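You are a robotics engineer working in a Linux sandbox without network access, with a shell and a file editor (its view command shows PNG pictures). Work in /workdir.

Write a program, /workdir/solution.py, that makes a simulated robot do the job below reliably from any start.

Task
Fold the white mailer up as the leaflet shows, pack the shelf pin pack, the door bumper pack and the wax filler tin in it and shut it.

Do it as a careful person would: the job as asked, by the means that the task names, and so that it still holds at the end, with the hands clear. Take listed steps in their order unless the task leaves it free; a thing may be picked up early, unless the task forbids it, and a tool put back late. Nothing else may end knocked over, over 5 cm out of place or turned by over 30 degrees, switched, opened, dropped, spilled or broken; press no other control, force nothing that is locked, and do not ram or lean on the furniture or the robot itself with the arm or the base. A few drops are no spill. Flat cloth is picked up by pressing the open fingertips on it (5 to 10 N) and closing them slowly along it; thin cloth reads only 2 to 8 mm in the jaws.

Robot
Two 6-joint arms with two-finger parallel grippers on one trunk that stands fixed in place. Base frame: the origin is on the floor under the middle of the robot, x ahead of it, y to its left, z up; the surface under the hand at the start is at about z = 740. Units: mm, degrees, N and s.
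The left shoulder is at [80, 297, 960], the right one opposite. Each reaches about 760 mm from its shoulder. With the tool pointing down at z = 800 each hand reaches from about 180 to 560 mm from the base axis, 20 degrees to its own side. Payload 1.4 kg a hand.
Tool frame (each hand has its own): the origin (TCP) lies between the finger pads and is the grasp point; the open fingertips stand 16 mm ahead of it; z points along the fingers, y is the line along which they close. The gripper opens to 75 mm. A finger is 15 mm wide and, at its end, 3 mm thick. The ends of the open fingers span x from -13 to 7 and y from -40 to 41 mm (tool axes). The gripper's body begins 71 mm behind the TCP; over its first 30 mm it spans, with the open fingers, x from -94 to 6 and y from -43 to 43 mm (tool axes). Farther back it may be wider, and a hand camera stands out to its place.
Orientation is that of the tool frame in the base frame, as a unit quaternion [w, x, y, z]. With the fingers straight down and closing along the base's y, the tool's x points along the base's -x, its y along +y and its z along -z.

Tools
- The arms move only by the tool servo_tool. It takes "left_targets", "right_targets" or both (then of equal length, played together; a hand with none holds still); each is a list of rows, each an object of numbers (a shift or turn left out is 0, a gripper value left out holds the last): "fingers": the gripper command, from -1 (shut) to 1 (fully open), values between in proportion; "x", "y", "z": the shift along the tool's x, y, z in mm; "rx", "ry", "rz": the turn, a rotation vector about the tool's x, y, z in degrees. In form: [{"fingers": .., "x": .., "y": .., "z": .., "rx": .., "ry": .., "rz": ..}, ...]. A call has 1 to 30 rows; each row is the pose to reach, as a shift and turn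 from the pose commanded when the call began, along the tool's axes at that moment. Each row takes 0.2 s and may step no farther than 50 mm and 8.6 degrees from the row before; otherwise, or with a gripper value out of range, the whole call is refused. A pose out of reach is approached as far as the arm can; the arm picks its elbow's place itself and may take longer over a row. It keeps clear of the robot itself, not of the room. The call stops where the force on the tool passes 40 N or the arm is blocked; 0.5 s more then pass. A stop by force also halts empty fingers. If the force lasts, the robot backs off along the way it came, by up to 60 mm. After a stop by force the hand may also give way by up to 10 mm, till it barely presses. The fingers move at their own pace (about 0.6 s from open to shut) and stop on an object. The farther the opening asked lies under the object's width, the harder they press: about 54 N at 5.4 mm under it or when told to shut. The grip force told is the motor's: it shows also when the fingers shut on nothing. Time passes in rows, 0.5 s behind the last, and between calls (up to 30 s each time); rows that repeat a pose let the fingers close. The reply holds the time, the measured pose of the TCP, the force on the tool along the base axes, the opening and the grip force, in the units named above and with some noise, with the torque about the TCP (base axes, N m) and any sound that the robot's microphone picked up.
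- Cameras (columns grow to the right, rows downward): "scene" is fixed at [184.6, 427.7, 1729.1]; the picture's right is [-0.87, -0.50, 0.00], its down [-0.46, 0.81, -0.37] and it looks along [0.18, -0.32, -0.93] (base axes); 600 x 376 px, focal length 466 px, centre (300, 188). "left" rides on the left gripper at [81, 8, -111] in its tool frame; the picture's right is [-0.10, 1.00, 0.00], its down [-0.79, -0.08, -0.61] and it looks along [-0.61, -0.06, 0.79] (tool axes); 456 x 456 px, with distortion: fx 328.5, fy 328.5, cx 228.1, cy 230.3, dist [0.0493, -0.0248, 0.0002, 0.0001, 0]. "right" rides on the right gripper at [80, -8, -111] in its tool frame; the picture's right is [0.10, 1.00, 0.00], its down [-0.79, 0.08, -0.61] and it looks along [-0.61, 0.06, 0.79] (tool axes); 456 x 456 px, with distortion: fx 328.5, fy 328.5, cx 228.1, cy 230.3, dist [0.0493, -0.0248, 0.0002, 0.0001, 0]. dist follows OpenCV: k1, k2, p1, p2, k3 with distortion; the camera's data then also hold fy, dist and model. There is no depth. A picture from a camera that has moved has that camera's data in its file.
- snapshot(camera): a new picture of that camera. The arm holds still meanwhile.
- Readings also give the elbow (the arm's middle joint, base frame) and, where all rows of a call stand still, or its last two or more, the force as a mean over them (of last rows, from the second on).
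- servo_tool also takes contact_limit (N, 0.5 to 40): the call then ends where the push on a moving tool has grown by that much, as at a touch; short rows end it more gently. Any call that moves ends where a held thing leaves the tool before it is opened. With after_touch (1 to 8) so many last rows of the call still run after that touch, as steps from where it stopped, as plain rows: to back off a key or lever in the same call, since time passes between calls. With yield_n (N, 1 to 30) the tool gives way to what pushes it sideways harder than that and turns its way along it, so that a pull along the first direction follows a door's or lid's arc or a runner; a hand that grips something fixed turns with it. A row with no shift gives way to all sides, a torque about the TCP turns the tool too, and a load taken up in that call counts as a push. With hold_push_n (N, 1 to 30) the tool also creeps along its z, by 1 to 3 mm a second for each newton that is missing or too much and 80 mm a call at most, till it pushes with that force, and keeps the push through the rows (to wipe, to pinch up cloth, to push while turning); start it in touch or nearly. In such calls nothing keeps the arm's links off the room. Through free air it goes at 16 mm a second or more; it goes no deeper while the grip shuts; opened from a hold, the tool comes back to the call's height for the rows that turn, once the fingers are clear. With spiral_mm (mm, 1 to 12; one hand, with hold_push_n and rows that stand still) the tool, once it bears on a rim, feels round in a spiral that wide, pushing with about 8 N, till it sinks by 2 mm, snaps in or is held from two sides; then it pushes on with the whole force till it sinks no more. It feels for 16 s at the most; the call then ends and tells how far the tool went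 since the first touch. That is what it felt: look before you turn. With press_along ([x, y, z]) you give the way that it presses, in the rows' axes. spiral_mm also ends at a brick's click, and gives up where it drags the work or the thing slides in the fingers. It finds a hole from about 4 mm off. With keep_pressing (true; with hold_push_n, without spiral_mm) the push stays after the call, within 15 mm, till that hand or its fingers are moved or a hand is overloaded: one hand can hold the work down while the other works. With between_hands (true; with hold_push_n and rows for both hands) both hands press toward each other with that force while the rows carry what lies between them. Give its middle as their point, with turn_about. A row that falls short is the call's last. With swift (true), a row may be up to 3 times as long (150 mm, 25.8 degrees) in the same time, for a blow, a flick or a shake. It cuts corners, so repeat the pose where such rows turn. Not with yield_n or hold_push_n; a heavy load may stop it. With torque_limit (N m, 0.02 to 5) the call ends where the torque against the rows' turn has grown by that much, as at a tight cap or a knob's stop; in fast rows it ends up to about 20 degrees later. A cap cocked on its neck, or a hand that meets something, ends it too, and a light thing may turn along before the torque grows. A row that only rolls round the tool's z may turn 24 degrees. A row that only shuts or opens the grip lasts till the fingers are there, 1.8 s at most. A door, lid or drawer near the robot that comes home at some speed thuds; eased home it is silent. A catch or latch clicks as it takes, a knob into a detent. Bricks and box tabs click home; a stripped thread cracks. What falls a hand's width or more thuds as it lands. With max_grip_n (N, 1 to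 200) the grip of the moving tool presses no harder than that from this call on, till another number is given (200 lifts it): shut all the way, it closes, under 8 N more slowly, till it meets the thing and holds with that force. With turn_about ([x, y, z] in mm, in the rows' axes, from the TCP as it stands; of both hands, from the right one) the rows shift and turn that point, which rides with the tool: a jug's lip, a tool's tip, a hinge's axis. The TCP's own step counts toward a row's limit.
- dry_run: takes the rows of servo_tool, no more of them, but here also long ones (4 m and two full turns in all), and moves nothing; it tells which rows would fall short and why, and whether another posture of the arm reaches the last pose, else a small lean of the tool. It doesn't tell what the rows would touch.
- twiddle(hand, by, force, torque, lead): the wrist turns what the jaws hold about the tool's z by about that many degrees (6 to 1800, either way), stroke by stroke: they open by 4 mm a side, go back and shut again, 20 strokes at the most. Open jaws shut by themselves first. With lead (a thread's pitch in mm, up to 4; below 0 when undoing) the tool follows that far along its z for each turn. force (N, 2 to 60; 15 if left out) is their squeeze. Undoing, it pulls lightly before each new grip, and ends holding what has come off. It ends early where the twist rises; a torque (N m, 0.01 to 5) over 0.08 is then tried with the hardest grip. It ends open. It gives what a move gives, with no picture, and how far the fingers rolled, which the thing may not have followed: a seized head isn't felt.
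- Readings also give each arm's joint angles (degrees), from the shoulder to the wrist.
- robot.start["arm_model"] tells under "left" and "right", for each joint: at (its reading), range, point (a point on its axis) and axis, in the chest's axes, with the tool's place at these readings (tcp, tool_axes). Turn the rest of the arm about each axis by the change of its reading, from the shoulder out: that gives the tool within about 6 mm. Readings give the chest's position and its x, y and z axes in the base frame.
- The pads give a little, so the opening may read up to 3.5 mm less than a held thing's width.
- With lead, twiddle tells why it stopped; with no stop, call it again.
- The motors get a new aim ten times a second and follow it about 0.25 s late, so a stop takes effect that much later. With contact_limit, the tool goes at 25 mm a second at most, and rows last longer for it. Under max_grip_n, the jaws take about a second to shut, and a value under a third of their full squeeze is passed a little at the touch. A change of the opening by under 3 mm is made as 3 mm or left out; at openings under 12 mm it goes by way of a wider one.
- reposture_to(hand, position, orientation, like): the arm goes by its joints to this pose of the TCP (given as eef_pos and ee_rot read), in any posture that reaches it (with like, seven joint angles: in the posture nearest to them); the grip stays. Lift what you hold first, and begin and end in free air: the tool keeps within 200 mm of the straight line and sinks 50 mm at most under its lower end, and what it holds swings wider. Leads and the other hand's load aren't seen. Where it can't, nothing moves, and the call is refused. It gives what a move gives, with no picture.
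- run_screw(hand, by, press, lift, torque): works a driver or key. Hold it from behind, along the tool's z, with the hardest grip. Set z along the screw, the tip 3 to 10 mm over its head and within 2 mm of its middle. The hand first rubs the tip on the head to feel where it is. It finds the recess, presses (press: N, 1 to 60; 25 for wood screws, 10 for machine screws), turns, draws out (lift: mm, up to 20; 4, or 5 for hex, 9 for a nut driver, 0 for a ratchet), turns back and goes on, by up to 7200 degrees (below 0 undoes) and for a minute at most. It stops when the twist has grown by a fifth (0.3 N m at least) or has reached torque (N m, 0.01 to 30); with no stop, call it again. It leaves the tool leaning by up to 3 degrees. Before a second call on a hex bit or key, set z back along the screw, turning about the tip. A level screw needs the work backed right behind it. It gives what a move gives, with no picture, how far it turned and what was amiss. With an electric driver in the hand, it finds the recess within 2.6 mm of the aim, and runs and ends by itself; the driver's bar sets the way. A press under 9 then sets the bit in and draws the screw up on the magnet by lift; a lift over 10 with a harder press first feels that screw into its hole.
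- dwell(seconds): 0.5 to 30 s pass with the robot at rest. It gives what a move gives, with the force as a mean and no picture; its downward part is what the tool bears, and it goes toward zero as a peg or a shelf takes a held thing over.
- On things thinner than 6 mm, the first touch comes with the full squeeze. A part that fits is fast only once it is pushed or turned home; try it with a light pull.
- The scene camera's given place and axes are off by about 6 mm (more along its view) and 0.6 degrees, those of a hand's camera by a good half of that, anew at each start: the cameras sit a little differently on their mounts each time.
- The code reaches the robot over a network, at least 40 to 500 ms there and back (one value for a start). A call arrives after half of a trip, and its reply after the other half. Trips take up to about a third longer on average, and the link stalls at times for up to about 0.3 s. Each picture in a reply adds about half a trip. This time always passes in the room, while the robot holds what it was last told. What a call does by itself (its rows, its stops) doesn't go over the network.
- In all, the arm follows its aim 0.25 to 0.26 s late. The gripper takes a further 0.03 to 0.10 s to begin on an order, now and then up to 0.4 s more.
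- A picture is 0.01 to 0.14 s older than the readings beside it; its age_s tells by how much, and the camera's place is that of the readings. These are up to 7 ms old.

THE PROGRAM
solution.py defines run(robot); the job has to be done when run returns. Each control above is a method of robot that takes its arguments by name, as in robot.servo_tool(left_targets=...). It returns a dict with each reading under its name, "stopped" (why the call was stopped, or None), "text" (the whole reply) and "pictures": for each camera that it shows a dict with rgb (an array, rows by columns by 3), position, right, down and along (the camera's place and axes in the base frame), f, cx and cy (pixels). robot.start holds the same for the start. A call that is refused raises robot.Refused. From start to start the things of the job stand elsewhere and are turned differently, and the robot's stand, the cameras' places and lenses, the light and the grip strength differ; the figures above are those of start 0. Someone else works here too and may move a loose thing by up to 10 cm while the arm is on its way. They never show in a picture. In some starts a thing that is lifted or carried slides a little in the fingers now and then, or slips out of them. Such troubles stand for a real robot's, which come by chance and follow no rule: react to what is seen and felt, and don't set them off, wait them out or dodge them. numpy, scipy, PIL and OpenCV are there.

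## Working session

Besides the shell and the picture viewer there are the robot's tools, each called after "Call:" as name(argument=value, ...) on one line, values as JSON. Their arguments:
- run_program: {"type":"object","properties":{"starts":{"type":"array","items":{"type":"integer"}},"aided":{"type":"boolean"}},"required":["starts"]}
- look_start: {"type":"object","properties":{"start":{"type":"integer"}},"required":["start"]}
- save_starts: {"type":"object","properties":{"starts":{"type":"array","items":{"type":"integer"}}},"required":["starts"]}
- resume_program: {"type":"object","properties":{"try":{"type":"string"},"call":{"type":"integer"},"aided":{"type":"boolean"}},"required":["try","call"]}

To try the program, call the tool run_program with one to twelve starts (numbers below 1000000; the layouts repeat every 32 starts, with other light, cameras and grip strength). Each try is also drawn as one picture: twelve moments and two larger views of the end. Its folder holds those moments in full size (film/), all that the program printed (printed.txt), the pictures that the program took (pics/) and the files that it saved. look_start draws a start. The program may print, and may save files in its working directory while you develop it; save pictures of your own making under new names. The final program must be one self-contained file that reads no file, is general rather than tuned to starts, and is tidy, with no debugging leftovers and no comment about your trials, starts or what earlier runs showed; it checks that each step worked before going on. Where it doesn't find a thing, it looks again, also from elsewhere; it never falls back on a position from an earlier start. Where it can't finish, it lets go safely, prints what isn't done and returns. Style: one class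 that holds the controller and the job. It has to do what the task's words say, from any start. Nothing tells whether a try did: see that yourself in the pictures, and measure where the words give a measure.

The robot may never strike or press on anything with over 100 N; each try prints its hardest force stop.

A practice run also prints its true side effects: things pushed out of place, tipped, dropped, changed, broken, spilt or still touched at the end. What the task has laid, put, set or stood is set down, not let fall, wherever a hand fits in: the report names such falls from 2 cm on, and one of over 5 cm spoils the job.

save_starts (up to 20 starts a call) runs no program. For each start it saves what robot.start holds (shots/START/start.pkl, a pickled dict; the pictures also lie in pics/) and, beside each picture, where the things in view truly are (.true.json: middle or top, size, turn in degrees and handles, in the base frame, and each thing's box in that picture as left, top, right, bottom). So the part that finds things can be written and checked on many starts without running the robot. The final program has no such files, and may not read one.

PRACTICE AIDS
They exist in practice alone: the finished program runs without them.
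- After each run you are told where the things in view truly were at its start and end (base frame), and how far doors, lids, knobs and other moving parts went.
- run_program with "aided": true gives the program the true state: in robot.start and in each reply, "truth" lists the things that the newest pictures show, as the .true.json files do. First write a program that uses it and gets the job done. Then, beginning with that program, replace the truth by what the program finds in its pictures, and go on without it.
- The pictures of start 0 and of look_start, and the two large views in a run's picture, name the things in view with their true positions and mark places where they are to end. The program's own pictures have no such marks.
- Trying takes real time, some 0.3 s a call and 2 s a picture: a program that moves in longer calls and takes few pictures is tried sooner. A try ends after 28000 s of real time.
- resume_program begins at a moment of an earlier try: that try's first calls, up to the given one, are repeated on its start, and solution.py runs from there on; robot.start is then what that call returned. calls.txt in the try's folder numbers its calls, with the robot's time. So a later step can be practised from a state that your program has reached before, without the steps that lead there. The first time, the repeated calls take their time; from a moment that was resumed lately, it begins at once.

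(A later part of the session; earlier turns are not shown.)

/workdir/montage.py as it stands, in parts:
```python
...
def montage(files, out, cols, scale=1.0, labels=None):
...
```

Call:
run_program(starts=[1000,1001,1002,1003,1004,1005,1006,1007,1008,1009,1010,1011])

```text
start 1000: the program ran to its end; ended at 993 s after 587 calls; force stops 0; side effects: none; picture: runs/057_start1000/film.png
truly, at the start (base frame, mm): white mailer middle [546.0, 96.0, 741.0], turned 24.0 degrees; shelf pin pack middle [578.0, -115.0, 749.0], turned 97.0 degrees; white mailer inside top [544.0, 100.0, 743.0], turned 24.0 degrees; door bumper pack middle [357.0, -129.0, 748.0], turned -51.0 degrees; wax filler tin middle [366.0, -211.0, 749.0], turned -95.0 degrees; white mailer left inner wall middle [365.0, 17.0, 741.0], turned to 0.0 degrees (shut 90.0, open 0.0); white mailer left wall top middle [398.0, 31.0, 741.0], turned to 0.0 degrees (shut 90.0, open 0.0); white mailer left back ear middle [401.0, 134.0, 741.0], turned to 0.0 degrees (shut 90.0, open 0.0); white mailer left outer wall middle [431.0, 46.0, 741.0], turned to 0.0 degrees (shut 90.0, open 0.0); white mailer left lid wing middle [374.0, 225.0, 741.0], turned to 0.0 degrees (shut 90.0, open 0.0); white mailer left front ear middle [475.0, -36.0, 741.0], turned to -0.0 degrees (shut 90.0, open 0.0); white mailer back wall middle [508.0, 182.0, 741.0], turned to -0.0 degrees (shut 90.0, open 0.0); white mailer lid middle [471.0, 267.0, 741.0], turned to -0.0 degrees (shut 90.0, open 0.0); white mailer front wall middle [584.0, 10.0, 741.0], turned to 0.0 degrees (shut 90.0, open 0.0); black liner middle [500.0, -285.0, 747.0], turned 0.0 degrees; white mailer tuck flap middle [436.0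, 348.0, 741.0], turned to -0.0 degrees (shut 90.0, open 0.0)
truly, at the end (base frame, mm): spin cap middle [370.0, -495.0, 755.0], turned 0.0 degrees; spin cap middle [370.0, -561.0, 755.0], turned 0.0 degrees; blue square tile middle [385.0, -400.0, 745.0], turned -90.0 degrees; yellow square tile middle [463.0, -400.0, 745.0], turned -90.0 degrees; black liner middle [500.0, -330.0, 747.0], turned 0.0 degrees; teal oblong tile middle [395.0, -785.0, 745.0], turned 0.0 degrees; yellow square tile middle [541.0, -400.0, 745.0], turned -90.0 degrees; black liner middle [500.0, -285.0, 747.0], turned 0.0 degrees; setting board middle [555.0, -595.0, 766.0], turned -90.0 degrees
truly, parts that move: white mailer left inner wall turns from 90 (shut) to 0 (open) degrees: 0 at the start, 0 to 138.3 on the way, 99.8 at the end; white mailer left wall top turns from 90 (shut) to 0 (open) degrees: 0 at the start, -0.3 to 82.4 on the way, 79.5 at the end; white mailer left back ear turns from 90 (shut) to 0 (open) degrees: 0 at the start, 0 to 153.5 on the way, 89.6 at the end; white mailer left outer wall turns from 90 (shut) to 0 (open) degrees: 0 at the start, -0.1 to 90.5 on the way, 89.7 at the end; white mailer left lid wing turns from 90 (shut) to 0 (open) degrees: 0 at the start, -0.4 to 150.3 on the way, 89.1 at the end; white mailer left front ear turns from 90 (shut) to 0 (open) degrees: -0 at the start, -39.6 to 153.4 on the way, 89.6 at the end; white mailer back wall turns from 90 (shut) to 0 (open) degrees: -0 at the start, -0.4 to 91.8 on the way, 91 at the end; white mailer lid turns from 90 (shut) to 0 (open) degrees: -0 at the start, -5 to 91.2 on the way, 91.2 at the end
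The mailer is folded, packed and shut.

start 1001: the program ran to its end; ended at 1185 s after 603 calls; force stops 0; side effects: none; picture: runs/057_start1001/film.png
truly, at the start (base frame, mm): white mailer middle [476.0, 113.0, 741.0], turned -71.0 degrees; shelf pin pack middle [548.0, -201.0, 749.0], turned -153.0 degrees; white mailer inside top [480.0, 115.0, 743.0], turned -71.0 degrees; door bumper pack middle [669.0, -42.0, 748.0], turned -179.0 degrees; wax filler tin middle [645.0, -194.0, 749.0], turned -119.0 degrees; white mailer front wall middle [387.0, 83.0, 741.0], turned to 0.0 degrees (shut 90.0, open 0.0); white mailer left front ear middle [350.0, 194.0, 741.0], turned to -0.0 degrees (shut 90.0, open 0.0); white mailer right front ear middle [426.0, -28.0, 741.0], turned to -0.0 degrees (shut 90.0, open 0.0); white mailer left outer wall middle [435.0, 233.0, 741.0], turned to 0.0 degrees (shut 90.0, open 0.0); white mailer right inner wall middle [540.0, -73.0, 741.0], turned to 0.0 degrees (shut 90.0, open 0.0); white mailer right wall top middle [528.0, -40.0, 741.0], turned to 0.0 degrees (shut 90.0, open 0.0); white mailer left wall top middle [423.0, 267.0, 741.0], turned to 0.0 degrees (shut 90.0, open 0.0); black liner middle [550.0, -285.0, 747.0], turned 0.0 degrees; white mailer right outer wall middle [517.0, -6.0, 741.0], turned to 0.0 degrees (shut 90.0, open 0.0); blue square tile middle [435.0, -400.0, 745.0], turned -90.0 degrees; white mailer left inner wall middle [412.0, 300.0, 741.0], turned to 0.0 degrees (shut 90.0, open 0.0)
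truly, at the end (base frame, mm): spin cap middle [420.0, -495.0, 755.0], turned 0.0 degrees; spin cap middle [420.0, -561.0, 755.0], turned 0.0 degrees; blue square tile middle [435.0, -400.0, 745.0], turned -90.0 degrees; yellow square tile middle [513.0, -400.0, 745.0], turned -90.0 degrees; teal oblong tile middle [445.0, -785.0, 745.0], turned 0.0 degrees
truly, parts that move: white mailer front wall turns from 90 (shut) to 0 (open) degrees: 0 at the start, 0 to 151.2 on the way, 89.3 at the end; white mailer left front ear turns from 90 (shut) to 0 (open) degrees: -0 at the start, -39.3 to 153.8 on the way, 89.5 at the end; white mailer right front ear turns from 90 (shut) to 0 (open) degrees: -0 at the start, -39.3 to 152.5 on the way, 89.6 at the end; white mailer left outer wall turns from 90 (shut) to 0 (open) degrees: 0 at the start, -2.1 to 90.4 on the way, 89.6 at the end; white mailer right inner wall turns from 90 (shut) to 0 (open) degrees: 0 at the start, 0 to 139 on the way, 99.1 at the end; white mailer right wall top turns from 90 (shut) to 0 (open) degrees: 0 at the start, -0.2 to 83.7 on the way, 80.2 at the end; white mailer left wall top turns from 90 (shut) to 0 (open) degrees: 0 at the start, -0.3 to 86.3 on the way, 83.4 at the end; white mailer right outer wall turns from 90 (shut) to 0 (open) degrees: 0 at the start, -2.6 to 90.5 on the way, 89.7 at the end
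The mailer is folded, packed and shut.

start 1002: the program ran to its end; ended at 1080 s after 595 calls; force stops 1, the hardest at 40 N; side effects: none; picture: runs/057_start1002/film.png
truly, at the start (base frame, mm): white mailer middle [398.0, 58.0, 741.0], turned -95.0 degrees; shelf pin pack middle [619.0, -182.0, 749.0], turned 78.0 degrees; white mailer inside top [402.0, 58.0, 743.0], turned -95.0 degrees; door bumper pack middle [500.0, -169.0, 748.0], turned 114.0 degrees; wax filler tin middle [375.0, -257.0, 749.0], turned -29.0 degrees; white mailer front wall middle [305.0, 67.0, 741.0], turned to 0.0 degrees (shut 90.0, open 0.0); white mailer right inner wall middle [380.0, -138.0, 741.0], turned to 0.0 degrees (shut 90.0, open 0.0); white mailer right front ear middle [295.0, -50.0, 741.0], turned to -0.0 degrees (shut 90.0, open 0.0); white mailer right wall top middle [384.0, -103.0, 741.0], turned to 0.0 degrees (shut 90.0, open 0.0); white mailer left front ear middle [317.0, 184.0, 741.0], turned to -0.0 degrees (shut 90.0, open 0.0); white mailer right outer wall middle [387.0, -67.0, 741.0], turned to 0.0 degrees (shut 90.0, open 0.0); white mailer left outer wall middle [410.0, 184.0, 741.0], turned to 0.0 degrees (shut 90.0, open 0.0); black liner middle [500.0, -335.0, 747.0], turned 0.0 degrees; white mailer right back ear middle [480.0, -67.0, 741.0], turned to 0.0 degrees (shut 90.0, open 0.0); white mailer left wall top middle [413.0, 219.0, 741.0], turned to 0.0 degrees (shut 90.0, open 0.0); white mailer back wall middle [492.0, 50.0, 741.0], turned to -0.0 degrees (shut 90.0, open 0.0)
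truly, at the end (base frame, mm): spin cap middle [370.0, -545.0, 755.0], turned 0.0 degrees; blue square tile middle [385.0, -450.0, 745.0], turned -90.0 degrees; spin cap middle [370.0, -611.0, 755.0], turned 0.0 degrees; yellow square tile middle [463.0, -450.0, 745.0], turned -90.0 degrees; black liner middle [500.0, -380.0, 747.0], turned 0.0 degrees; black liner middle [500.0, -335.0, 747.0], turned 0.0 degrees; yellow square tile middle [541.0, -450.0, 745.0], turned -90.0 degrees
truly, parts that move: white mailer front wall turns from 90 (shut) to 0 (open) degrees: 0 at the start, 0 to 151.1 on the way, 89.3 at the end; white mailer right inner wall turns from 90 (shut) to 0 (open) degrees: 0 at the start, 0 to 139.7 on the way, 101.4 at the end; white mailer right front ear turns from 90 (shut) to 0 (open) degrees: -0 at the start, -38.9 to 153.5 on the way, 89.6 at the end; white mailer right wall top turns from 90 (shut) to 0 (open) degrees: 0 at the start, -0.3 to 80.3 on the way, 77.8 at the end; white mailer left front ear turns from 90 (shut) to 0 (open) degrees: -0 at the start, -38.9 to 153.8 on the way, 89.6 at the end; white mailer right outer wall turns from 90 (shut) to 0 (open) degrees: 0 at the start, -5 to 90.4 on the way, 89.7 at the end; white mailer left outer wall turns from 90 (shut) to 0 (open) degrees: 0 at the start, -0.2 to 90.4 on the way, 89.7 at the end; white mailer right back ear turns from 90 (shut) to 0 (open) degrees: 0 at the start, 0 to 154 on the way, 89.6 at the end
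The mailer is folded, packed and shut.

start 1003: the program ran to its end; ended at 1179 s after 703 calls; force stops 0; side effects: none; picture: runs/057_start1003/film.png
truly, at the start (base frame, mm): white mailer middle [381.0, 138.0, 741.0], turned -106.0 degrees; shelf pin pack middle [522.0, -171.0, 749.0], turned 137.0 degrees; white mailer inside top [385.0, 137.0, 743.0], turned -106.0 degrees; door bumper pack middle [425.0, -126.0, 748.0], turned 149.0 degrees; wax filler tin middle [296.0, -186.0, 749.0], turned -93.0 degrees; spin cap middle [270.0, -495.0, 755.0], turned 0.0 degrees; spin cap middle [270.0, -561.0, 755.0], turned 0.0 degrees; white mailer front wall middle [291.0, 163.0, 741.0], turned to 0.0 degrees (shut 90.0, open 0.0); white mailer right front ear middle [260.0, 50.0, 741.0], turned to -0.0 degrees (shut 90.0, open 0.0); white mailer right outer wall middle [347.0, 17.0, 741.0], turned to 0.0 degrees (shut 90.0, open 0.0); yellow square tile middle [363.0, -400.0, 745.0], turned -90.0 degrees; blue square tile middle [285.0, -400.0, 745.0], turned -90.0 degrees; white mailer right wall top middle [337.0, -18.0, 741.0], turned to 0.0 degrees (shut 90.0, open 0.0); setting board middle [455.0, -595.0, 766.0], turned -90.0 degrees; white mailer back wall middle [472.0, 113.0, 741.0], turned to -0.0 degrees (shut 90.0, open 0.0); white mailer left front ear middle [323.0, 276.0, 741.0], turned to -0.0 degrees (shut 90.0, open 0.0)
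truly, at the end (base frame, mm): white mailer middle [430.0, 11.0, 741.0], turned -104.0 degrees; spin cap middle [270.0, -495.0, 755.0], turned 0.0 degrees; spin cap middle [270.0, -561.0, 755.0], turned 0.0 degrees; blue square tile middle [285.0, -400.0, 745.0], turned -90.0 degrees; yellow square tile middle [363.0, -400.0, 745.0], turned -90.0 degrees; black liner middle [400.0, -330.0, 747.0], turned 0.0 degrees; yellow square tile middle [441.0, -400.0, 745.0], turned -90.0 degrees; setting board middle [455.0, -595.0, 766.0], turned -90.0 degrees; black liner middle [400.0, -285.0, 747.0], turned 0.0 degrees; teal oblong tile middle [295.0, -785.0, 745.0], turned 0.0 degrees; blue square tile middle [519.0, -400.0, 745.0], turned -90.0 degrees; white oblong tile middle [423.0, -785.0, 745.0], turned 0.0 degrees; white oblong tile middle [295.0, -863.0, 745.0], turned 0.0 degrees
truly, parts that move: white mailer front wall turns from 90 (shut) to 0 (open) degrees: 0 at the start, 0 to 149.8 on the way, 91 at the end; white mailer right front ear turns from 90 (shut) to 0 (open) degrees: -0 at the start, -33.7 to 153.6 on the way, 89.6 at the end; white mailer right outer wall turns from 90 (shut) to 0 (open) degrees: 0 at the start, -2.5 to 90.4 on the way, 89.6 at the end; white mailer right wall top turns from 90 (shut) to 0 (open) degrees: 0 at the start, -0.3 to 84.5 on the way, 81.6 at the end; white mailer back wall turns from 90 (shut) to 0 (open) degrees: -0 at the start, -0.4 to 91.2 on the way, 91.2 at the end; white mailer left front ear turns from 90 (shut) to 0 (open) degrees: -0 at the start, -33.7 to 153.4 on the way, 89.5 at the end; white mailer left inner wall turns from 90 (shut) to 0 (open) degrees: 0 at the start, 0 to 135.9 on the way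, 94.9 at the end; white mailer left wall top turns from 90 (shut) to 0 (open) degrees: 0 at the start, -0.4 to 88.3 on the way, 84.5 at the end
Gave up: the lid does not stay shut. Not done: shut the lid.

start 1004: the program ran to its end; ended at 1214 s after 582 calls; force stops 0; side effects: none; picture: runs/057_start1004/film.png
truly, at the start (base frame, mm): white mailer middle [421.0, 178.0, 741.0], turned -62.0 degrees; shelf pin pack middle [484.0, -104.0, 749.0], turned -35.0 degrees; white mailer inside top [425.0, 180.0, 743.0], turned -62.0 degrees; door bumper pack middle [611.0, -32.0, 748.0], turned 179.0 degrees; wax filler tin middle [359.0, -113.0, 749.0], turned 134.0 degrees; white mailer front wall middle [339.0, 134.0, 741.0], turned to 0.0 degrees (shut 90.0, open 0.0); white mailer left front ear middle [284.0, 238.0, 741.0], turned to -0.0 degrees (shut 90.0, open 0.0); white mailer left outer wall middle [362.0, 289.0, 741.0], turned to 0.0 degrees (shut 90.0, open 0.0); white mailer right front ear middle [395.0, 31.0, 741.0], turned to -0.0 degrees (shut 90.0, open 0.0); black liner middle [450.0, -185.0, 747.0], turned 0.0 degrees; white mailer right outer wall middle [481.0, 67.0, 741.0], turned to 0.0 degrees (shut 90.0, open 0.0); white mailer back wall middle [504.0, 223.0, 741.0], turned to -0.0 degrees (shut 90.0, open 0.0); white mailer left wall top middle [345.0, 321.0, 741.0], turned to 0.0 degrees (shut 90.0, open 0.0); black liner middle [450.0, -230.0, 747.0], turned 0.0 degrees; white mailer left back ear middle [448.0, 326.0, 741.0], turned to 0.0 degrees (shut 90.0, open 0.0); white mailer right wall top middle [498.0, 35.0, 741.0], turned to 0.0 degrees (shut 90.0, open 0.0)
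truly, at the end (base frame, mm): spin cap middle [320.0, -461.0, 755.0], turned 0.0 degrees; spin cap middle [320.0, -395.0, 755.0], turned 0.0 degrees; blue square tile middle [335.0, -300.0, 745.0], turned -90.0 degrees; teal oblong tile middle [345.0, -685.0, 745.0], turned 0.0 degrees; yellow square tile middle [413.0, -300.0, 745.0], turned -90.0 degrees; setting board middle [505.0, -495.0, 766.0], turned -90.0 degrees; white oblong tile middle [345.0, -763.0, 745.0], turned 0.0 degrees; white oblong tile middle [473.0, -685.0, 745.0], turned 0.0 degrees; yellow square tile middle [491.0, -300.0, 745.0], turned -90.0 degrees; black liner middle [450.0, -230.0, 747.0], turned 0.0 degrees
truly, parts that move: white mailer front wall turns from 90 (shut) to 0 (open) degrees: 0 at the start, 0 to 151.8 on the way, 89.4 at the end; white mailer left front ear turns from 90 (shut) to 0 (open) degrees: -0 at the start, -40.3 to 154.1 on the way, 89.6 at the end; white mailer left outer wall turns from 90 (shut) to 0 (open) degrees: 0 at the start, -0.1 to 90.5 on the way, 89.7 at the end; white mailer right front ear turns from 90 (shut) to 0 (open) degrees: -0 at the start, -40.3 to 152.9 on the way, 89.6 at the end; white mailer right outer wall turns from 90 (shut) to 0 (open) degrees: 0 at the start, -2.9 to 90.5 on the way, 89.7 at the end; white mailer back wall turns from 90 (shut) to 0 (open) degrees: -0 at the start, -0.4 to 91.8 on the way, 91.2 at the end; white mailer left wall top turns from 90 (shut) to 0 (open) degrees: 0 at the start, -0.4 to 83.3 on the way, 80 at the end; white mailer left back ear turns from 90 (shut) to 0 (open) degrees: 0 at the start, 0 to 153.5 on the way, 89.5 at the end
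The mailer is folded, packed and shut.

start 1005: the program ran to its end; ended at 1375 s after 621 calls; force stops 0; side effects: none; picture: runs/057_start1005/film.png
truly, at the start (base frame, mm): white mailer middle [445.0, 102.0, 741.0], turned -90.0 degrees; shelf pin pack middle [454.0, -191.0, 749.0], turned 59.0 degrees; white mailer inside top [449.0, 102.0, 743.0], turned -90.0 degrees; door bumper pack middle [672.0, -137.0, 748.0], turned 171.0 degrees; wax filler tin middle [756.0, -98.0, 749.0], turned 145.0 degrees; white mailer left front ear middle [352.0, 219.0, 741.0], turned to -0.0 degrees (shut 90.0, open 0.0); white mailer front wall middle [352.0, 102.0, 741.0], turned to 0.0 degrees (shut 90.0, open 0.0); white mailer left outer wall middle [445.0, 228.0, 741.0], turned to 0.0 degrees (shut 90.0, open 0.0); white mailer left wall top middle [445.0, 264.0, 741.0], turned to 0.0 degrees (shut 90.0, open 0.0); white mailer right inner wall middle [446.0, -95.0, 741.0], turned to 0.0 degrees (shut 90.0, open 0.0); white mailer left inner wall middle [444.0, 299.0, 741.0], turned to 0.0 degrees (shut 90.0, open 0.0); white mailer right wall top middle [446.0, -60.0, 741.0], turned to 0.0 degrees (shut 90.0, open 0.0); white mailer right front ear middle [353.0, -16.0, 741.0], turned to -0.0 degrees (shut 90.0, open 0.0); white mailer right outer wall middle [446.0, -24.0, 741.0], turned to 0.0 degrees (shut 90.0, open 0.0); white mailer left back ear middle [537.0, 220.0, 741.0], turned to 0.0 degrees (shut 90.0, open 0.0); white mailer back wall middle [539.0, 102.0, 741.0], turned to -0.0 degrees (shut 90.0, open 0.0)
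truly, at the end (base frame, mm): spin cap middle [420.0, -495.0, 755.0], turned 0.0 degrees; spin cap middle [420.0, -561.0, 755.0], turned 0.0 degrees; blue square tile middle [435.0, -400.0, 745.0], turned -90.0 degrees; yellow square tile middle [513.0, -400.0, 745.0], turned -90.0 degrees
truly, parts that move: white mailer left front ear turns from 90 (shut) to 0 (open) degrees: -0 at the start, -35.3 to 153.4 on the way, 89.5 at the end; white mailer front wall turns from 90 (shut) to 0 (open) degrees: 0 at the start, 0 to 150.2 on the way, 89.3 at the end; white mailer left outer wall turns from 90 (shut) to 0 (open) degrees: 0 at the start, -2.1 to 90.5 on the way, 89.6 at the end; white mailer left wall top turns from 90 (shut) to 0 (open) degrees: 0 at the start, -0.3 to 84.4 on the way, 81.5 at the end; white mailer right inner wall turns from 90 (shut) to 0 (open) degrees: 0 at the start, 0 to 139 on the way, 99 at the end; white mailer left inner wall turns from 90 (shut) to 0 (open) degrees: 0 at the start, 0 to 136.3 on the way, 97.8 at the end; white mailer right wall top turns from 90 (shut) to 0 (open) degrees: 0 at the start, -0.3 to 83.1 on the way, 80.3 at the end; white mailer right front ear turns from 90 (shut) to 0 (open) degrees: -0 at the start, -35.3 to 153.2 on the way, 89.6 at the end
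The mailer is folded, packed and shut.

start 1006: the program ran to its end; ended at 1188 s after 652 calls; force stops 0; side effects: none; picture: runs/057_start1006/film.png
truly, at the start (base frame, mm): white mailer middle [416.0, 202.0, 741.0], turned -109.0 degrees; shelf pin pack middle [367.0, -90.0, 749.0], turned -3.0 degrees; white mailer inside top [420.0, 201.0, 743.0], turned -109.0 degrees; door bumper pack middle [626.0, -73.0, 748.0], turned 71.0 degrees; wax filler tin middle [469.0, -40.0, 749.0], turned 20.0 degrees; white mailer front wall middle [328.0, 233.0, 741.0], turned to 0.0 degrees (shut 90.0, open 0.0); white mailer right front ear middle [291.0, 121.0, 741.0], turned to -0.0 degrees (shut 90.0, open 0.0); white mailer right outer wall middle [376.0, 83.0, 741.0], turned to 0.0 degrees (shut 90.0, open 0.0); white mailer right wall top middle [364.0, 49.0, 741.0], turned to 0.0 degrees (shut 90.0, open 0.0); black liner middle [450.0, -185.0, 747.0], turned 0.0 degrees; white mailer right inner wall middle [353.0, 16.0, 741.0], turned to 0.0 degrees (shut 90.0, open 0.0); white mailer back wall middle [506.0, 172.0, 741.0], turned to -0.0 degrees (shut 90.0, open 0.0); white mailer right back ear middle [466.0, 61.0, 741.0], turned to 0.0 degrees (shut 90.0, open 0.0); black liner middle [450.0, -230.0, 747.0], turned 0.0 degrees; white mailer left front ear middle [367.0, 343.0, 741.0], turned to -0.0 degrees (shut 90.0, open 0.0); blue square tile middle [335.0, -300.0, 745.0], turned -90.0 degrees
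truly, at the end (base frame, mm): spin cap middle [320.0, -461.0, 755.0], turned 0.0 degrees; spin cap middle [320.0, -395.0, 755.0], turned 0.0 degrees; teal oblong tile middle [345.0, -685.0, 745.0], turned 0.0 degrees; blue square tile middle [335.0, -300.0, 745.0], turned -90.0 degrees; yellow square tile middle [413.0, -300.0, 745.0], turned -90.0 degrees; white oblong tile middle [345.0, -763.0, 745.0], turned 0.0 degrees; setting board middle [505.0, -495.0, 766.0], turned -90.0 degrees; white oblong tile middle [473.0, -685.0, 745.0], turned 0.0 degrees; yellow square tile middle [491.0, -300.0, 745.0], turned -90.0 degrees; black liner middle [450.0, -230.0, 747.0], turned 0.0 degrees
truly, parts that move: white mailer front wall turns from 90 (shut) to 0 (open) degrees: 0 at the start, 0 to 151 on the way, 89.4 at the end; white mailer right front ear turns from 90 (shut) to 0 (open) degrees: -0 at the start, -38.8 to 153 on the way, 89.6 at the end; white mailer right outer wall turns from 90 (shut) to 0 (open) degrees: 0 at the start, -4.5 to 90.4 on the way, 89.7 at the end; white mailer right wall top turns from 90 (shut) to 0 (open) degrees: 0 at the start, -0.3 to 82.1 on the way, 79.7 at the end; white mailer right inner wall turns from 90 (shut) to 0 (open) degrees: 0 at the start, 0 to 140.3 on the way, 99.5 at the end; white mailer back wall turns from 90 (shut) to 0 (open) degrees: -0 at the start, -0.4 to 91.3 on the way, 91 at the end; white mailer right back ear turns from 90 (shut) to 0 (open) degrees: 0 at the start, 0 to 154.8 on the way, 89.6 at the end; white mailer left front ear turns from 90 (shut) to 0 (open) degrees: -0 at the start, -38.8 to 153.6 on the way, 89.6 at the end
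The mailer is folded, packed and shut.

start 1007: the program ran to its end; ended at 1034 s after 602 calls; force stops 0; side effects: none; picture: runs/057_start1007/film.png
truly, at the start (base frame, mm): white mailer middle [466.0, 229.0, 741.0], turned -132.0 degrees; shelf pin pack middle [570.0, -86.0, 749.0], turned -107.0 degrees; white mailer inside top [469.0, 226.0, 743.0], turned -132.0 degrees; door bumper pack middle [680.0, -159.0, 748.0], turned -131.0 degrees; wax filler tin middle [383.0, -91.0, 749.0], turned 31.0 degrees; spin cap middle [370.0, -461.0, 755.0], turned 0.0 degrees; spin cap middle [370.0, -395.0, 755.0], turned 0.0 degrees; white mailer right front ear middle [319.0, 202.0, 741.0], turned to -0.0 degrees (shut 90.0, open 0.0); blue square tile middle [385.0, -300.0, 745.0], turned -90.0 degrees; white mailer right wall top middle [358.0, 107.0, 741.0], turned to 0.0 degrees (shut 90.0, open 0.0); white mailer right outer wall middle [382.0, 134.0, 741.0], turned to 0.0 degrees (shut 90.0, open 0.0); white mailer right inner wall middle [335.0, 81.0, 741.0], turned to 0.0 degrees (shut 90.0, open 0.0); white mailer front wall middle [396.0, 291.0, 741.0], turned to 0.0 degrees (shut 90.0, open 0.0); yellow square tile middle [463.0, -300.0, 745.0], turned -90.0 degrees; white mailer right back ear middle [457.0, 79.0, 741.0], turned to 0.0 degrees (shut 90.0, open 0.0); teal oblong tile middle [395.0, -685.0, 745.0], turned 0.0 degrees
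truly, at the end (base frame, mm): spin cap middle [370.0, -461.0, 755.0], turned 0.0 degrees; spin cap middle [370.0, -395.0, 755.0], turned 0.0 degrees; blue square tile middle [385.0, -300.0, 745.0], turned -90.0 degrees; teal oblong tile middle [395.0, -685.0, 745.0], turned 0.0 degrees; yellow square tile middle [463.0, -300.0, 745.0], turned -90.0 degrees; white oblong tile middle [395.0, -763.0, 745.0], turned 0.0 degrees; setting board middle [555.0, -495.0, 766.0], turned -90.0 degrees; white oblong tile middle [523.0, -685.0, 745.0], turned 0.0 degrees
truly, parts that move: white mailer right front ear turns from 90 (shut) to 0 (open) degrees: -0 at the start, -37.7 to 153.3 on the way, 89.6 at the end; white mailer right wall top turns from 90 (shut) to 0 (open) degrees: 0 at the start, -0.4 to 80.6 on the way, 77.7 at the end; white mailer right outer wall turns from 90 (shut) to 0 (open) degrees: 0 at the start, -1.5 to 90.4 on the way, 89.7 at the end; white mailer right inner wall turns from 90 (shut) to 0 (open) degrees: 0 at the start, 0 to 139.9 on the way, 101.6 at the end; white mailer front wall turns from 90 (shut) to 0 (open) degrees: 0 at the start, 0 to 150.8 on the way, 89.3 at the end; white mailer right back ear turns from 90 (shut) to 0 (open) degrees: 0 at the start, 0 to 154.4 on the way, 89.6 at the end; white mailer left front ear turns from 90 (shut) to 0 (open) degrees: -0 at the start, -37.7 to 153.3 on the way, 89.6 at the end; white mailer left outer wall turns from 90 (shut) to 0 (open) degrees: 0 at the start, -0.1 to 90.4 on the way, 89.7 at the end
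The mailer is folded, packed and shut.

start 1008: the program ran to its end; ended at 1144 s after 577 calls; force stops 0; side effects: none; picture: runs/057_start1008/film.png
truly, at the start (base frame, mm): white mailer middle [425.0, 143.0, 741.0], turned -45.0 degrees; shelf pin pack middle [467.0, -141.0, 749.0], turned -37.0 degrees; white mailer inside top [428.0, 145.0, 743.0], turned -45.0 degrees; door bumper pack middle [654.0, -86.0, 748.0], turned 124.0 degrees; wax filler tin middle [633.0, -196.0, 749.0], turned -106.0 degrees; white mailer left outer wall middle [337.0, 232.0, 741.0], turned to 0.0 degrees (shut 90.0, open 0.0); white mailer left wall top middle [311.0, 257.0, 741.0], turned to 0.0 degrees (shut 90.0, open 0.0); white mailer left back ear middle [408.0, 291.0, 741.0], turned to 0.0 degrees (shut 90.0, open 0.0); white mailer left front ear middle [277.0, 160.0, 741.0], turned to 0.0 degrees (shut 90.0, open 0.0); spin cap middle [320.0, -445.0, 755.0], turned 0.0 degrees; white mailer left inner wall middle [286.0, 282.0, 741.0], turned to -0.0 degrees (shut 90.0, open 0.0); spin cap middle [320.0, -511.0, 755.0], turned 0.0 degrees; white mailer back wall middle [492.0, 209.0, 741.0], turned to -0.0 degrees (shut 90.0, open 0.0); white mailer front wall middle [359.0, 77.0, 741.0], turned to 0.0 degrees (shut 90.0, open 0.0); blue square tile middle [335.0, -350.0, 745.0], turned -90.0 degrees; white mailer left lid wing middle [483.0, 350.0, 741.0], turned to 0.0 degrees (shut 90.0, open 0.0)
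truly, at the end (base frame, mm): spin cap middle [320.0, -511.0, 755.0], turned 0.0 degrees; spin cap middle [320.0, -445.0, 755.0], turned 0.0 degrees; blue square tile middle [335.0, -350.0, 745.0], turned -90.0 degrees; yellow square tile middle [413.0, -350.0, 745.0], turned -90.0 degrees; teal oblong tile middle [345.0, -735.0, 745.0], turned 0.0 degrees; setting board middle [505.0, -545.0, 766.0], turned -90.0 degrees; yellow square tile middle [491.0, -350.0, 745.0], turned -90.0 degrees; black liner middle [450.0, -280.0, 747.0], turned 0.0 degrees; white oblong tile middle [345.0, -813.0, 745.0], turned 0.0 degrees; black liner middle [450.0, -235.0, 747.0], turned 0.0 degrees; white oblong tile middle [473.0, -735.0, 745.0], turned 0.0 degrees
truly, parts that move: white mailer left outer wall turns from 90 (shut) to 0 (open) degrees: 0 at the start, -0.2 to 90.4 on the way, 89.6 at the end; white mailer left wall top turns from 90 (shut) to 0 (open) degrees: 0 at the start, -0.4 to 84.5 on the way, 80.9 at the end; white mailer left back ear turns from 90 (shut) to 0 (open) degrees: 0 at the start, 0 to 151.3 on the way, 89.5 at the end; white mailer left front ear turns from 90 (shut) to 0 (open) degrees: 0 at the start, -38.8 to 154.2 on the way, 89.6 at the end; white mailer left inner wall turns from 90 (shut) to 0 (open) degrees: -0 at the start, -0 to 140.1 on the way, 98.4 at the end; white mailer back wall turns from 90 (shut) to 0 (open) degrees: -0 at the start, -0.3 to 91 on the way, 91 at the end; white mailer front wall turns from 90 (shut) to 0 (open) degrees: 0 at the start, 0 to 151.1 on the way, 89.4 at the end; white mailer left lid wing turns from 90 (shut) to 0 (open) degrees: 0 at the start, 0 to 150.6 on the way, 89.5 at the end
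The mailer is folded, packed and shut.

start 1009: the program ran to its end; ended at 1013 s after 592 calls; force stops 0; side effects: none; picture: runs/057_start1009/film.png
truly, at the start (base frame, mm): white mailer middle [451.0, 139.0, 741.0], turned -70.0 degrees; shelf pin pack middle [515.0, -158.0, 749.0], turned 72.0 degrees; white mailer inside top [454.0, 140.0, 743.0], turned -70.0 degrees; door bumper pack middle [647.0, -22.0, 748.0], turned 115.0 degrees; wax filler tin middle [412.0, -134.0, 749.0], turned 14.0 degrees; white mailer front wall middle [362.0, 107.0, 741.0], turned to 0.0 degrees (shut 90.0, open 0.0); white mailer left front ear middle [324.0, 218.0, 741.0], turned to -0.0 degrees (shut 90.0, open 0.0); white mailer right front ear middle [403.0, -3.0, 741.0], turned to -0.0 degrees (shut 90.0, open 0.0); white mailer left outer wall middle [408.0, 258.0, 741.0], turned to 0.0 degrees (shut 90.0, open 0.0); white mailer left wall top middle [396.0, 291.0, 741.0], turned to 0.0 degrees (shut 90.0, open 0.0); white mailer right wall top middle [505.0, -14.0, 741.0], turned to 0.0 degrees (shut 90.0, open 0.0); white mailer right inner wall middle [517.0, -47.0, 741.0], turned to 0.0 degrees (shut 90.0, open 0.0); white mailer right outer wall middle [493.0, 20.0, 741.0], turned to 0.0 degrees (shut 90.0, open 0.0); white mailer left inner wall middle [385.0, 325.0, 741.0], turned to 0.0 degrees (shut 90.0, open 0.0); white mailer back wall middle [539.0, 170.0, 741.0], turned to -0.0 degrees (shut 90.0, open 0.0); white mailer left back ear middle [499.0, 281.0, 741.0], turned to 0.0 degrees (shut 90.0, open 0.0)
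truly, at the end (base frame, mm): spin cap middle [370.0, -495.0, 755.0], turned 0.0 degrees; spin cap middle [370.0, -561.0, 755.0], turned 0.0 degrees; blue square tile middle [385.0, -400.0, 745.0], turned -90.0 degrees; yellow square tile middle [463.0, -400.0, 745.0], turned -90.0 degrees; black liner middle [500.0, -330.0, 747.0], turned 0.0 degrees; teal oblong tile middle [395.0, -785.0, 745.0], turned 0.0 degrees; yellow square tile middle [541.0, -400.0, 745.0], turned -90.0 degrees; black liner middle [500.0, -285.0, 747.0], turned 0.0 degrees; setting board middle [555.0, -595.0, 766.0], turned -90.0 degrees
truly, parts that move: white mailer front wall turns from 90 (shut) to 0 (open) degrees: 0 at the start, 0 to 150.9 on the way, 89.2 at the end; white mailer left front ear turns from 90 (shut) to 0 (open) degrees: -0 at the start, -38.1 to 153.2 on the way, 89.6 at the end; white mailer right front ear turns from 90 (shut) to 0 (open) degrees: -0 at the start, -38.1 to 153.6 on the way, 89.6 at the end; white mailer left outer wall turns from 90 (shut) to 0 (open) degrees: 0 at the start, -0.2 to 90.4 on the way, 89.7 at the end; white mailer left wall top turns from 90 (shut) to 0 (open) degrees: 0 at the start, -0.5 to 82 on the way, 78.8 at the end; white mailer right wall top turns from 90 (shut) to 0 (open) degrees: 0 at the start, -0.4 to 80.2 on the way, 77.1 at the end; white mailer right inner wall turns from 90 (shut) to 0 (open) degrees: 0 at the start, 0 to 137.1 on the way, 102.1 at the end; white mailer right outer wall turns from 90 (shut) to 0 (open) degrees: 0 at the start, -2.5 to 90.5 on the way, 89.7 at the end
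The mailer is folded, packed and shut.

start 1010: the program ran to its end; ended at 1014 s after 602 calls; force stops 0; side effects: none; picture: runs/057_start1010/film.png
truly, at the start (base frame, mm): white mailer middle [444.0, 116.0, 741.0], turned -90.0 degrees; shelf pin pack middle [561.0, -162.0, 749.0], turned 156.0 degrees; white mailer inside top [448.0, 116.0, 743.0], turned -90.0 degrees; door bumper pack middle [611.0, -77.0, 748.0], turned -87.0 degrees; wax filler tin middle [370.0, -177.0, 749.0], turned -148.0 degrees; white mailer right front ear middle [351.0, -1.0, 741.0], turned to -0.0 degrees (shut 90.0, open 0.0); white mailer right inner wall middle [443.0, -81.0, 741.0], turned to 0.0 degrees (shut 90.0, open 0.0); white mailer right wall top middle [443.0, -46.0, 741.0], turned to 0.0 degrees (shut 90.0, open 0.0); white mailer right outer wall middle [444.0, -10.0, 741.0], turned to 0.0 degrees (shut 90.0, open 0.0); white mailer front wall middle [351.0, 116.0, 741.0], turned to 0.0 degrees (shut 90.0, open 0.0); black liner middle [500.0, -235.0, 747.0], turned 0.0 degrees; black liner middle [500.0, -280.0, 747.0], turned 0.0 degrees; white mailer right back ear middle [536.0, -2.0, 741.0], turned to 0.0 degrees (shut 90.0, open 0.0); white mailer left front ear middle [352.0, 234.0, 741.0], turned to -0.0 degrees (shut 90.0, open 0.0); yellow square tile middle [463.0, -350.0, 745.0], turned -90.0 degrees; white mailer left outer wall middle [445.0, 242.0, 741.0], turned to 0.0 degrees (shut 90.0, open 0.0)
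truly, at the end (base frame, mm): spin cap middle [370.0, -511.0, 755.0], turned 0.0 degrees; spin cap middle [370.0, -445.0, 755.0], turned 0.0 degrees; blue square tile middle [385.0, -350.0, 745.0], turned -90.0 degrees; yellow square tile middle [463.0, -350.0, 745.0], turned -90.0 degrees; teal oblong tile middle [395.0, -735.0, 745.0], turned 0.0 degrees; setting board middle [555.0, -545.0, 766.0], turned -90.0 degrees; black liner middle [500.0, -280.0, 747.0], turned 0.0 degrees; white oblong tile middle [395.0, -813.0, 745.0], turned 0.0 degrees; yellow square tile middle [541.0, -350.0, 745.0], turned -90.0 degrees
truly, parts that move: white mailer right front ear turns from 90 (shut) to 0 (open) degrees: -0 at the start, -39.9 to 153.6 on the way, 89.6 at the end; white mailer right inner wall turns from 90 (shut) to 0 (open) degrees: 0 at the start, 0 to 137.9 on the way, 101.9 at the end; white mailer right wall top turns from 90 (shut) to 0 (open) degrees: 0 at the start, -0.3 to 80.4 on the way, 77.3 at the end; white mailer right outer wall turns from 90 (shut) to 0 (open) degrees: 0 at the start, -2.9 to 90.5 on the way, 89.7 at the end; white mailer front wall turns from 90 (shut) to 0 (open) degrees: 0 at the start, -0.1 to 151.4 on the way, 89.3 at the end; white mailer right back ear turns from 90 (shut) to 0 (open) degrees: 0 at the start, 0 to 154.6 on the way, 89.6 at the end; white mailer left front ear turns from 90 (shut) to 0 (open) degrees: -0 at the start, -39.9 to 153.3 on the way, 89.6 at the end; white mailer left outer wall turns from 90 (shut) to 0 (open) degrees: 0 at the start, -0.2 to 90.4 on the way, 89.7 at the end
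The mailer is folded, packed and shut.

start 1011: the program ran to its end; ended at 1136 s after 620 calls; force stops 0; side effects: none; picture: runs/057_start1011/film.png
truly, at the start (base frame, mm): white mailer middle [418.0, 91.0, 741.0], turned -116.0 degrees; shelf pin pack middle [673.0, -225.0, 749.0], turned -7.0 degrees; white mailer inside top [422.0, 90.0, 743.0], turned -116.0 degrees; door bumper pack middle [581.0, -214.0, 748.0], turned -43.0 degrees; wax filler tin middle [438.0, -181.0, 749.0], turned -116.0 degrees; white mailer right front ear middle [283.0, 27.0, 741.0], turned to -0.0 degrees (shut 90.0, open 0.0); white mailer front wall middle [334.0, 133.0, 741.0], turned to 0.0 degrees (shut 90.0, open 0.0); white mailer right outer wall middle [363.0, -22.0, 741.0], turned to 0.0 degrees (shut 90.0, open 0.0); white mailer right wall top middle [347.0, -54.0, 741.0], turned to 0.0 degrees (shut 90.0, open 0.0); white mailer right inner wall middle [332.0, -86.0, 741.0], turned to 0.0 degrees (shut 90.0, open 0.0); spin cap middle [370.0, -495.0, 755.0], turned 0.0 degrees; spin cap middle [370.0, -561.0, 755.0], turned 0.0 degrees; blue square tile middle [385.0, -400.0, 745.0], turned -90.0 degrees; white mailer right back ear middle [450.0, -55.0, 741.0], turned to 0.0 degrees (shut 90.0, open 0.0); white mailer left front ear middle [387.0, 238.0, 741.0], turned to -0.0 degrees (shut 90.0, open 0.0); white mailer back wall middle [503.0, 50.0, 741.0], turned to -0.0 degrees (shut 90.0, open 0.0)
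truly, at the end (base frame, mm): white mailer middle [381.0, 126.0, 741.0], turned -92.0 degrees; shelf pin pack middle [470.0, -82.0, 749.0], turned -6.0 degrees; white mailer inside top [385.0, 126.0, 743.0], turned -92.0 degrees; door bumper pack middle [560.0, -207.0, 748.0], turned -15.0 degrees; wax filler tin middle [438.0, -181.0, 749.0], turned -116.0 degrees; spin cap middle [370.0, -495.0, 755.0], turned 0.0 degrees; spin cap middle [370.0, -561.0, 755.0], turned 0.0 degrees; blue square tile middle [385.0, -400.0, 745.0], turned -90.0 degrees; yellow square tile middle [463.0, -400.0, 745.0], turned -90.0 degrees; black liner middle [500.0, -330.0, 747.0], turned 0.0 degrees; teal oblong tile middle [395.0, -785.0, 745.0], turned 0.0 degrees; yellow square tile middle [541.0, -400.0, 745.0], turned -90.0 degrees; black liner middle [500.0, -285.0, 747.0], turned 0.0 degrees; setting board middle [555.0, -595.0, 766.0], turned -90.0 degrees
truly, parts that move: white mailer right front ear turns from 90 (shut) to 0 (open) degrees: -0 at the start, -39 to 153.3 on the way, 89.6 at the end; white mailer front wall turns from 90 (shut) to 0 (open) degrees: 0 at the start, 0 to 151.2 on the way, 89.5 at the end; white mailer right outer wall turns from 90 (shut) to 0 (open) degrees: 0 at the start, -2.1 to 90.5 on the way, 89.6 at the end; white mailer right wall top turns from 90 (shut) to 0 (open) degrees: 0 at the start, -0.2 to 81.9 on the way, 80.8 at the end; white mailer right inner wall turns from 90 (shut) to 0 (open) degrees: 0 at the start, 0 to 137.7 on the way, 98.5 at the end; white mailer right back ear turns from 90 (shut) to 0 (open) degrees: 0 at the start, 0 to 154.4 on the way, 89.6 at the end; white mailer left front ear turns from 90 (shut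) to 0 (open) degrees: -0 at the start, -39 to 153.3 on the way, 89.5 at the end; white mailer back wall turns from 90 (shut) to 0 (open) degrees: -0 at the start, -0.4 to 91.7 on the way, 89.2 at the end
Gave up: the shelf pin pack does not get into the mailer. Not done: pack the things, fold the lid's wings in, crease the tuck, shut the lid.
```

View /workdir/runs/057_start1003/film.png

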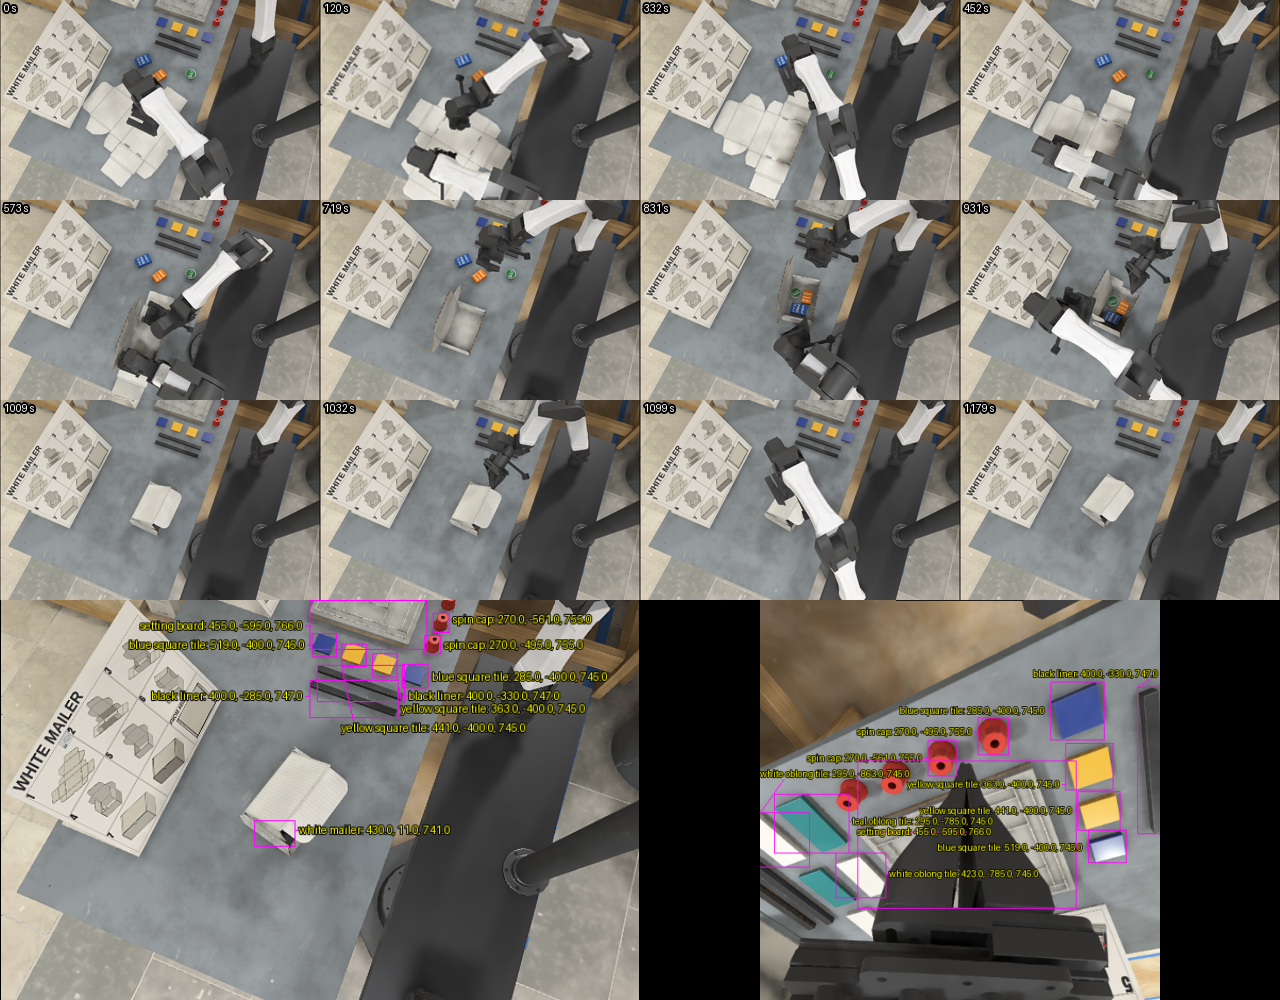

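```bash
cd /workdir; ls runs/057_start1003/pics | grep png | tail -42 | tr '\n' ' '; echo; ls runs/057_start1011/pics | grep png | wc -l; tail -3 runs/057_start1003/calls.txt; cat montage.py | head -20
```

```text
530_right.png 532_scene.png 533_left.png 540_scene.png 541_right.png 549_scene.png 550_right.png 555_scene.png 556_left.png 563_scene.png 564_left.png 566_scene.png 567_right.png 574_scene.png 575_left.png 583_scene.png 584_left.png 587_scene.png 588_left.png 596_scene.png 597_left.png 598_right.png 620_scene.png 621_left.png 631_scene.png 633_scene.png 634_left.png 635_scene.png 636_left.png 647_scene.png 648_right.png 674_scene.png 675_left.png 685_scene.png 687_scene.png 688_left.png 689_scene.png 690_left.png 701_scene.png 702_right.png 729_scene.png 730_left.png 
203
701 1172.1 s servo_tool
702 1176.0 s servo_tool
703 1178.5 s servo_tool
import sys, cv2, numpy as np
def montage(files, out, cols, scale=1.0, labels=None):
    ims=[cv2.imread(f) if isinstance(f,str) else f for f in files]
    h=max(i.shape[0] for i in ims); w=max(i.shape[1] for i in ims)
    rows=(len(ims)+cols-1)//cols
    M=np.zeros((rows*h,cols*w,3),np.uint8)
    for k,i in enumerate(ims):
        i=i.copy()
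        lab=labels[k] if labels else (files[k].split('/')[-1] if isinstance(files[k],str) else str(k))
        cv2.putText(i,lab,(4,14),0,0.5,(0,255,255),1)
        M[k//cols*h:k//cols*h+i.shape[0],k%cols*w:k%cols*w+i.shape[1]]=i
    if scale!=1: M=cv2.resize(M,None,fx=scale,fy=scale,interpolation=cv2.INTER_AREA if scale<1 else cv2.INTER_CUBIC)
    cv2.imwrite(out,M)
if __name__=='__main__':
    montage(sys.argv[4:],sys.argv[1],int(sys.argv[2]),float(sys.argv[3]))
```

```bash
cd /workdir && P=runs/057_start1003/pics; python3 - <<'E'
import cv2
from montage import montage
P='runs/057_start1003/pics/'
fs=['575_left','584_left','588_left','597_left','598_right','621_left','634_left','648_right']
ims=[cv2.imread(P+f+'.png') for f in fs]
for f in ('587_scene','596_scene','620_scene','631_scene'):
    im=cv2.imread(P+f+'.png'); ims.append(cv2.resize(im[110:270,200:360],(456,456),interpolation=cv2.INTER_CUBIC)); fs.append(f)
montage(ims,'v/a.png',4,0.85,fs)
E
ls runs/057_start1003/film; awk '$1>=572 && $1<=600' runs/057_start1003/calls.txt | tr '\n' ';'
```

```text
00_0s.png
01_120s.png
02_332s.png
03_452s.png
04_573s.png
05_719s.png
06_831s.png
07_931s.png
08_1009s.png
09_1032s.png
10_1099s.png
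11_1179s.png
572 971.9 s servo_tool;573 975.0 s servo_tool;574 976.8 s servo_tool;575 978.0 s servo_tool;576 979.1 s servo_tool;577 982.0 s servo_tool;578 984.3 s servo_tool;579 985.9 s servo_tool;580 987.7 s servo_tool;581 990.3 s servo_tool;582 993.5 s servo_tool;583 995.0 s servo_tool;584 995.1 s snapshot;585 995.2 s snapshot;586 996.9 s servo_tool;587 997.9 s servo_tool;588 999.2 s servo_tool;589 1000.2 s servo_tool;590 1001.0 s servo_tool;591 1001.8 s servo_tool;592 1003.0 s servo_tool;593 1006.7 s servo_tool;594 1009.2 s servo_tool;595 1009.3 s snapshot;596 1014.6 s servo_tool;597 1014.7 s snapshot;598 1014.9 s snapshot;599 1015.3 s snapshot;600 1015.5 s snapshot;
```

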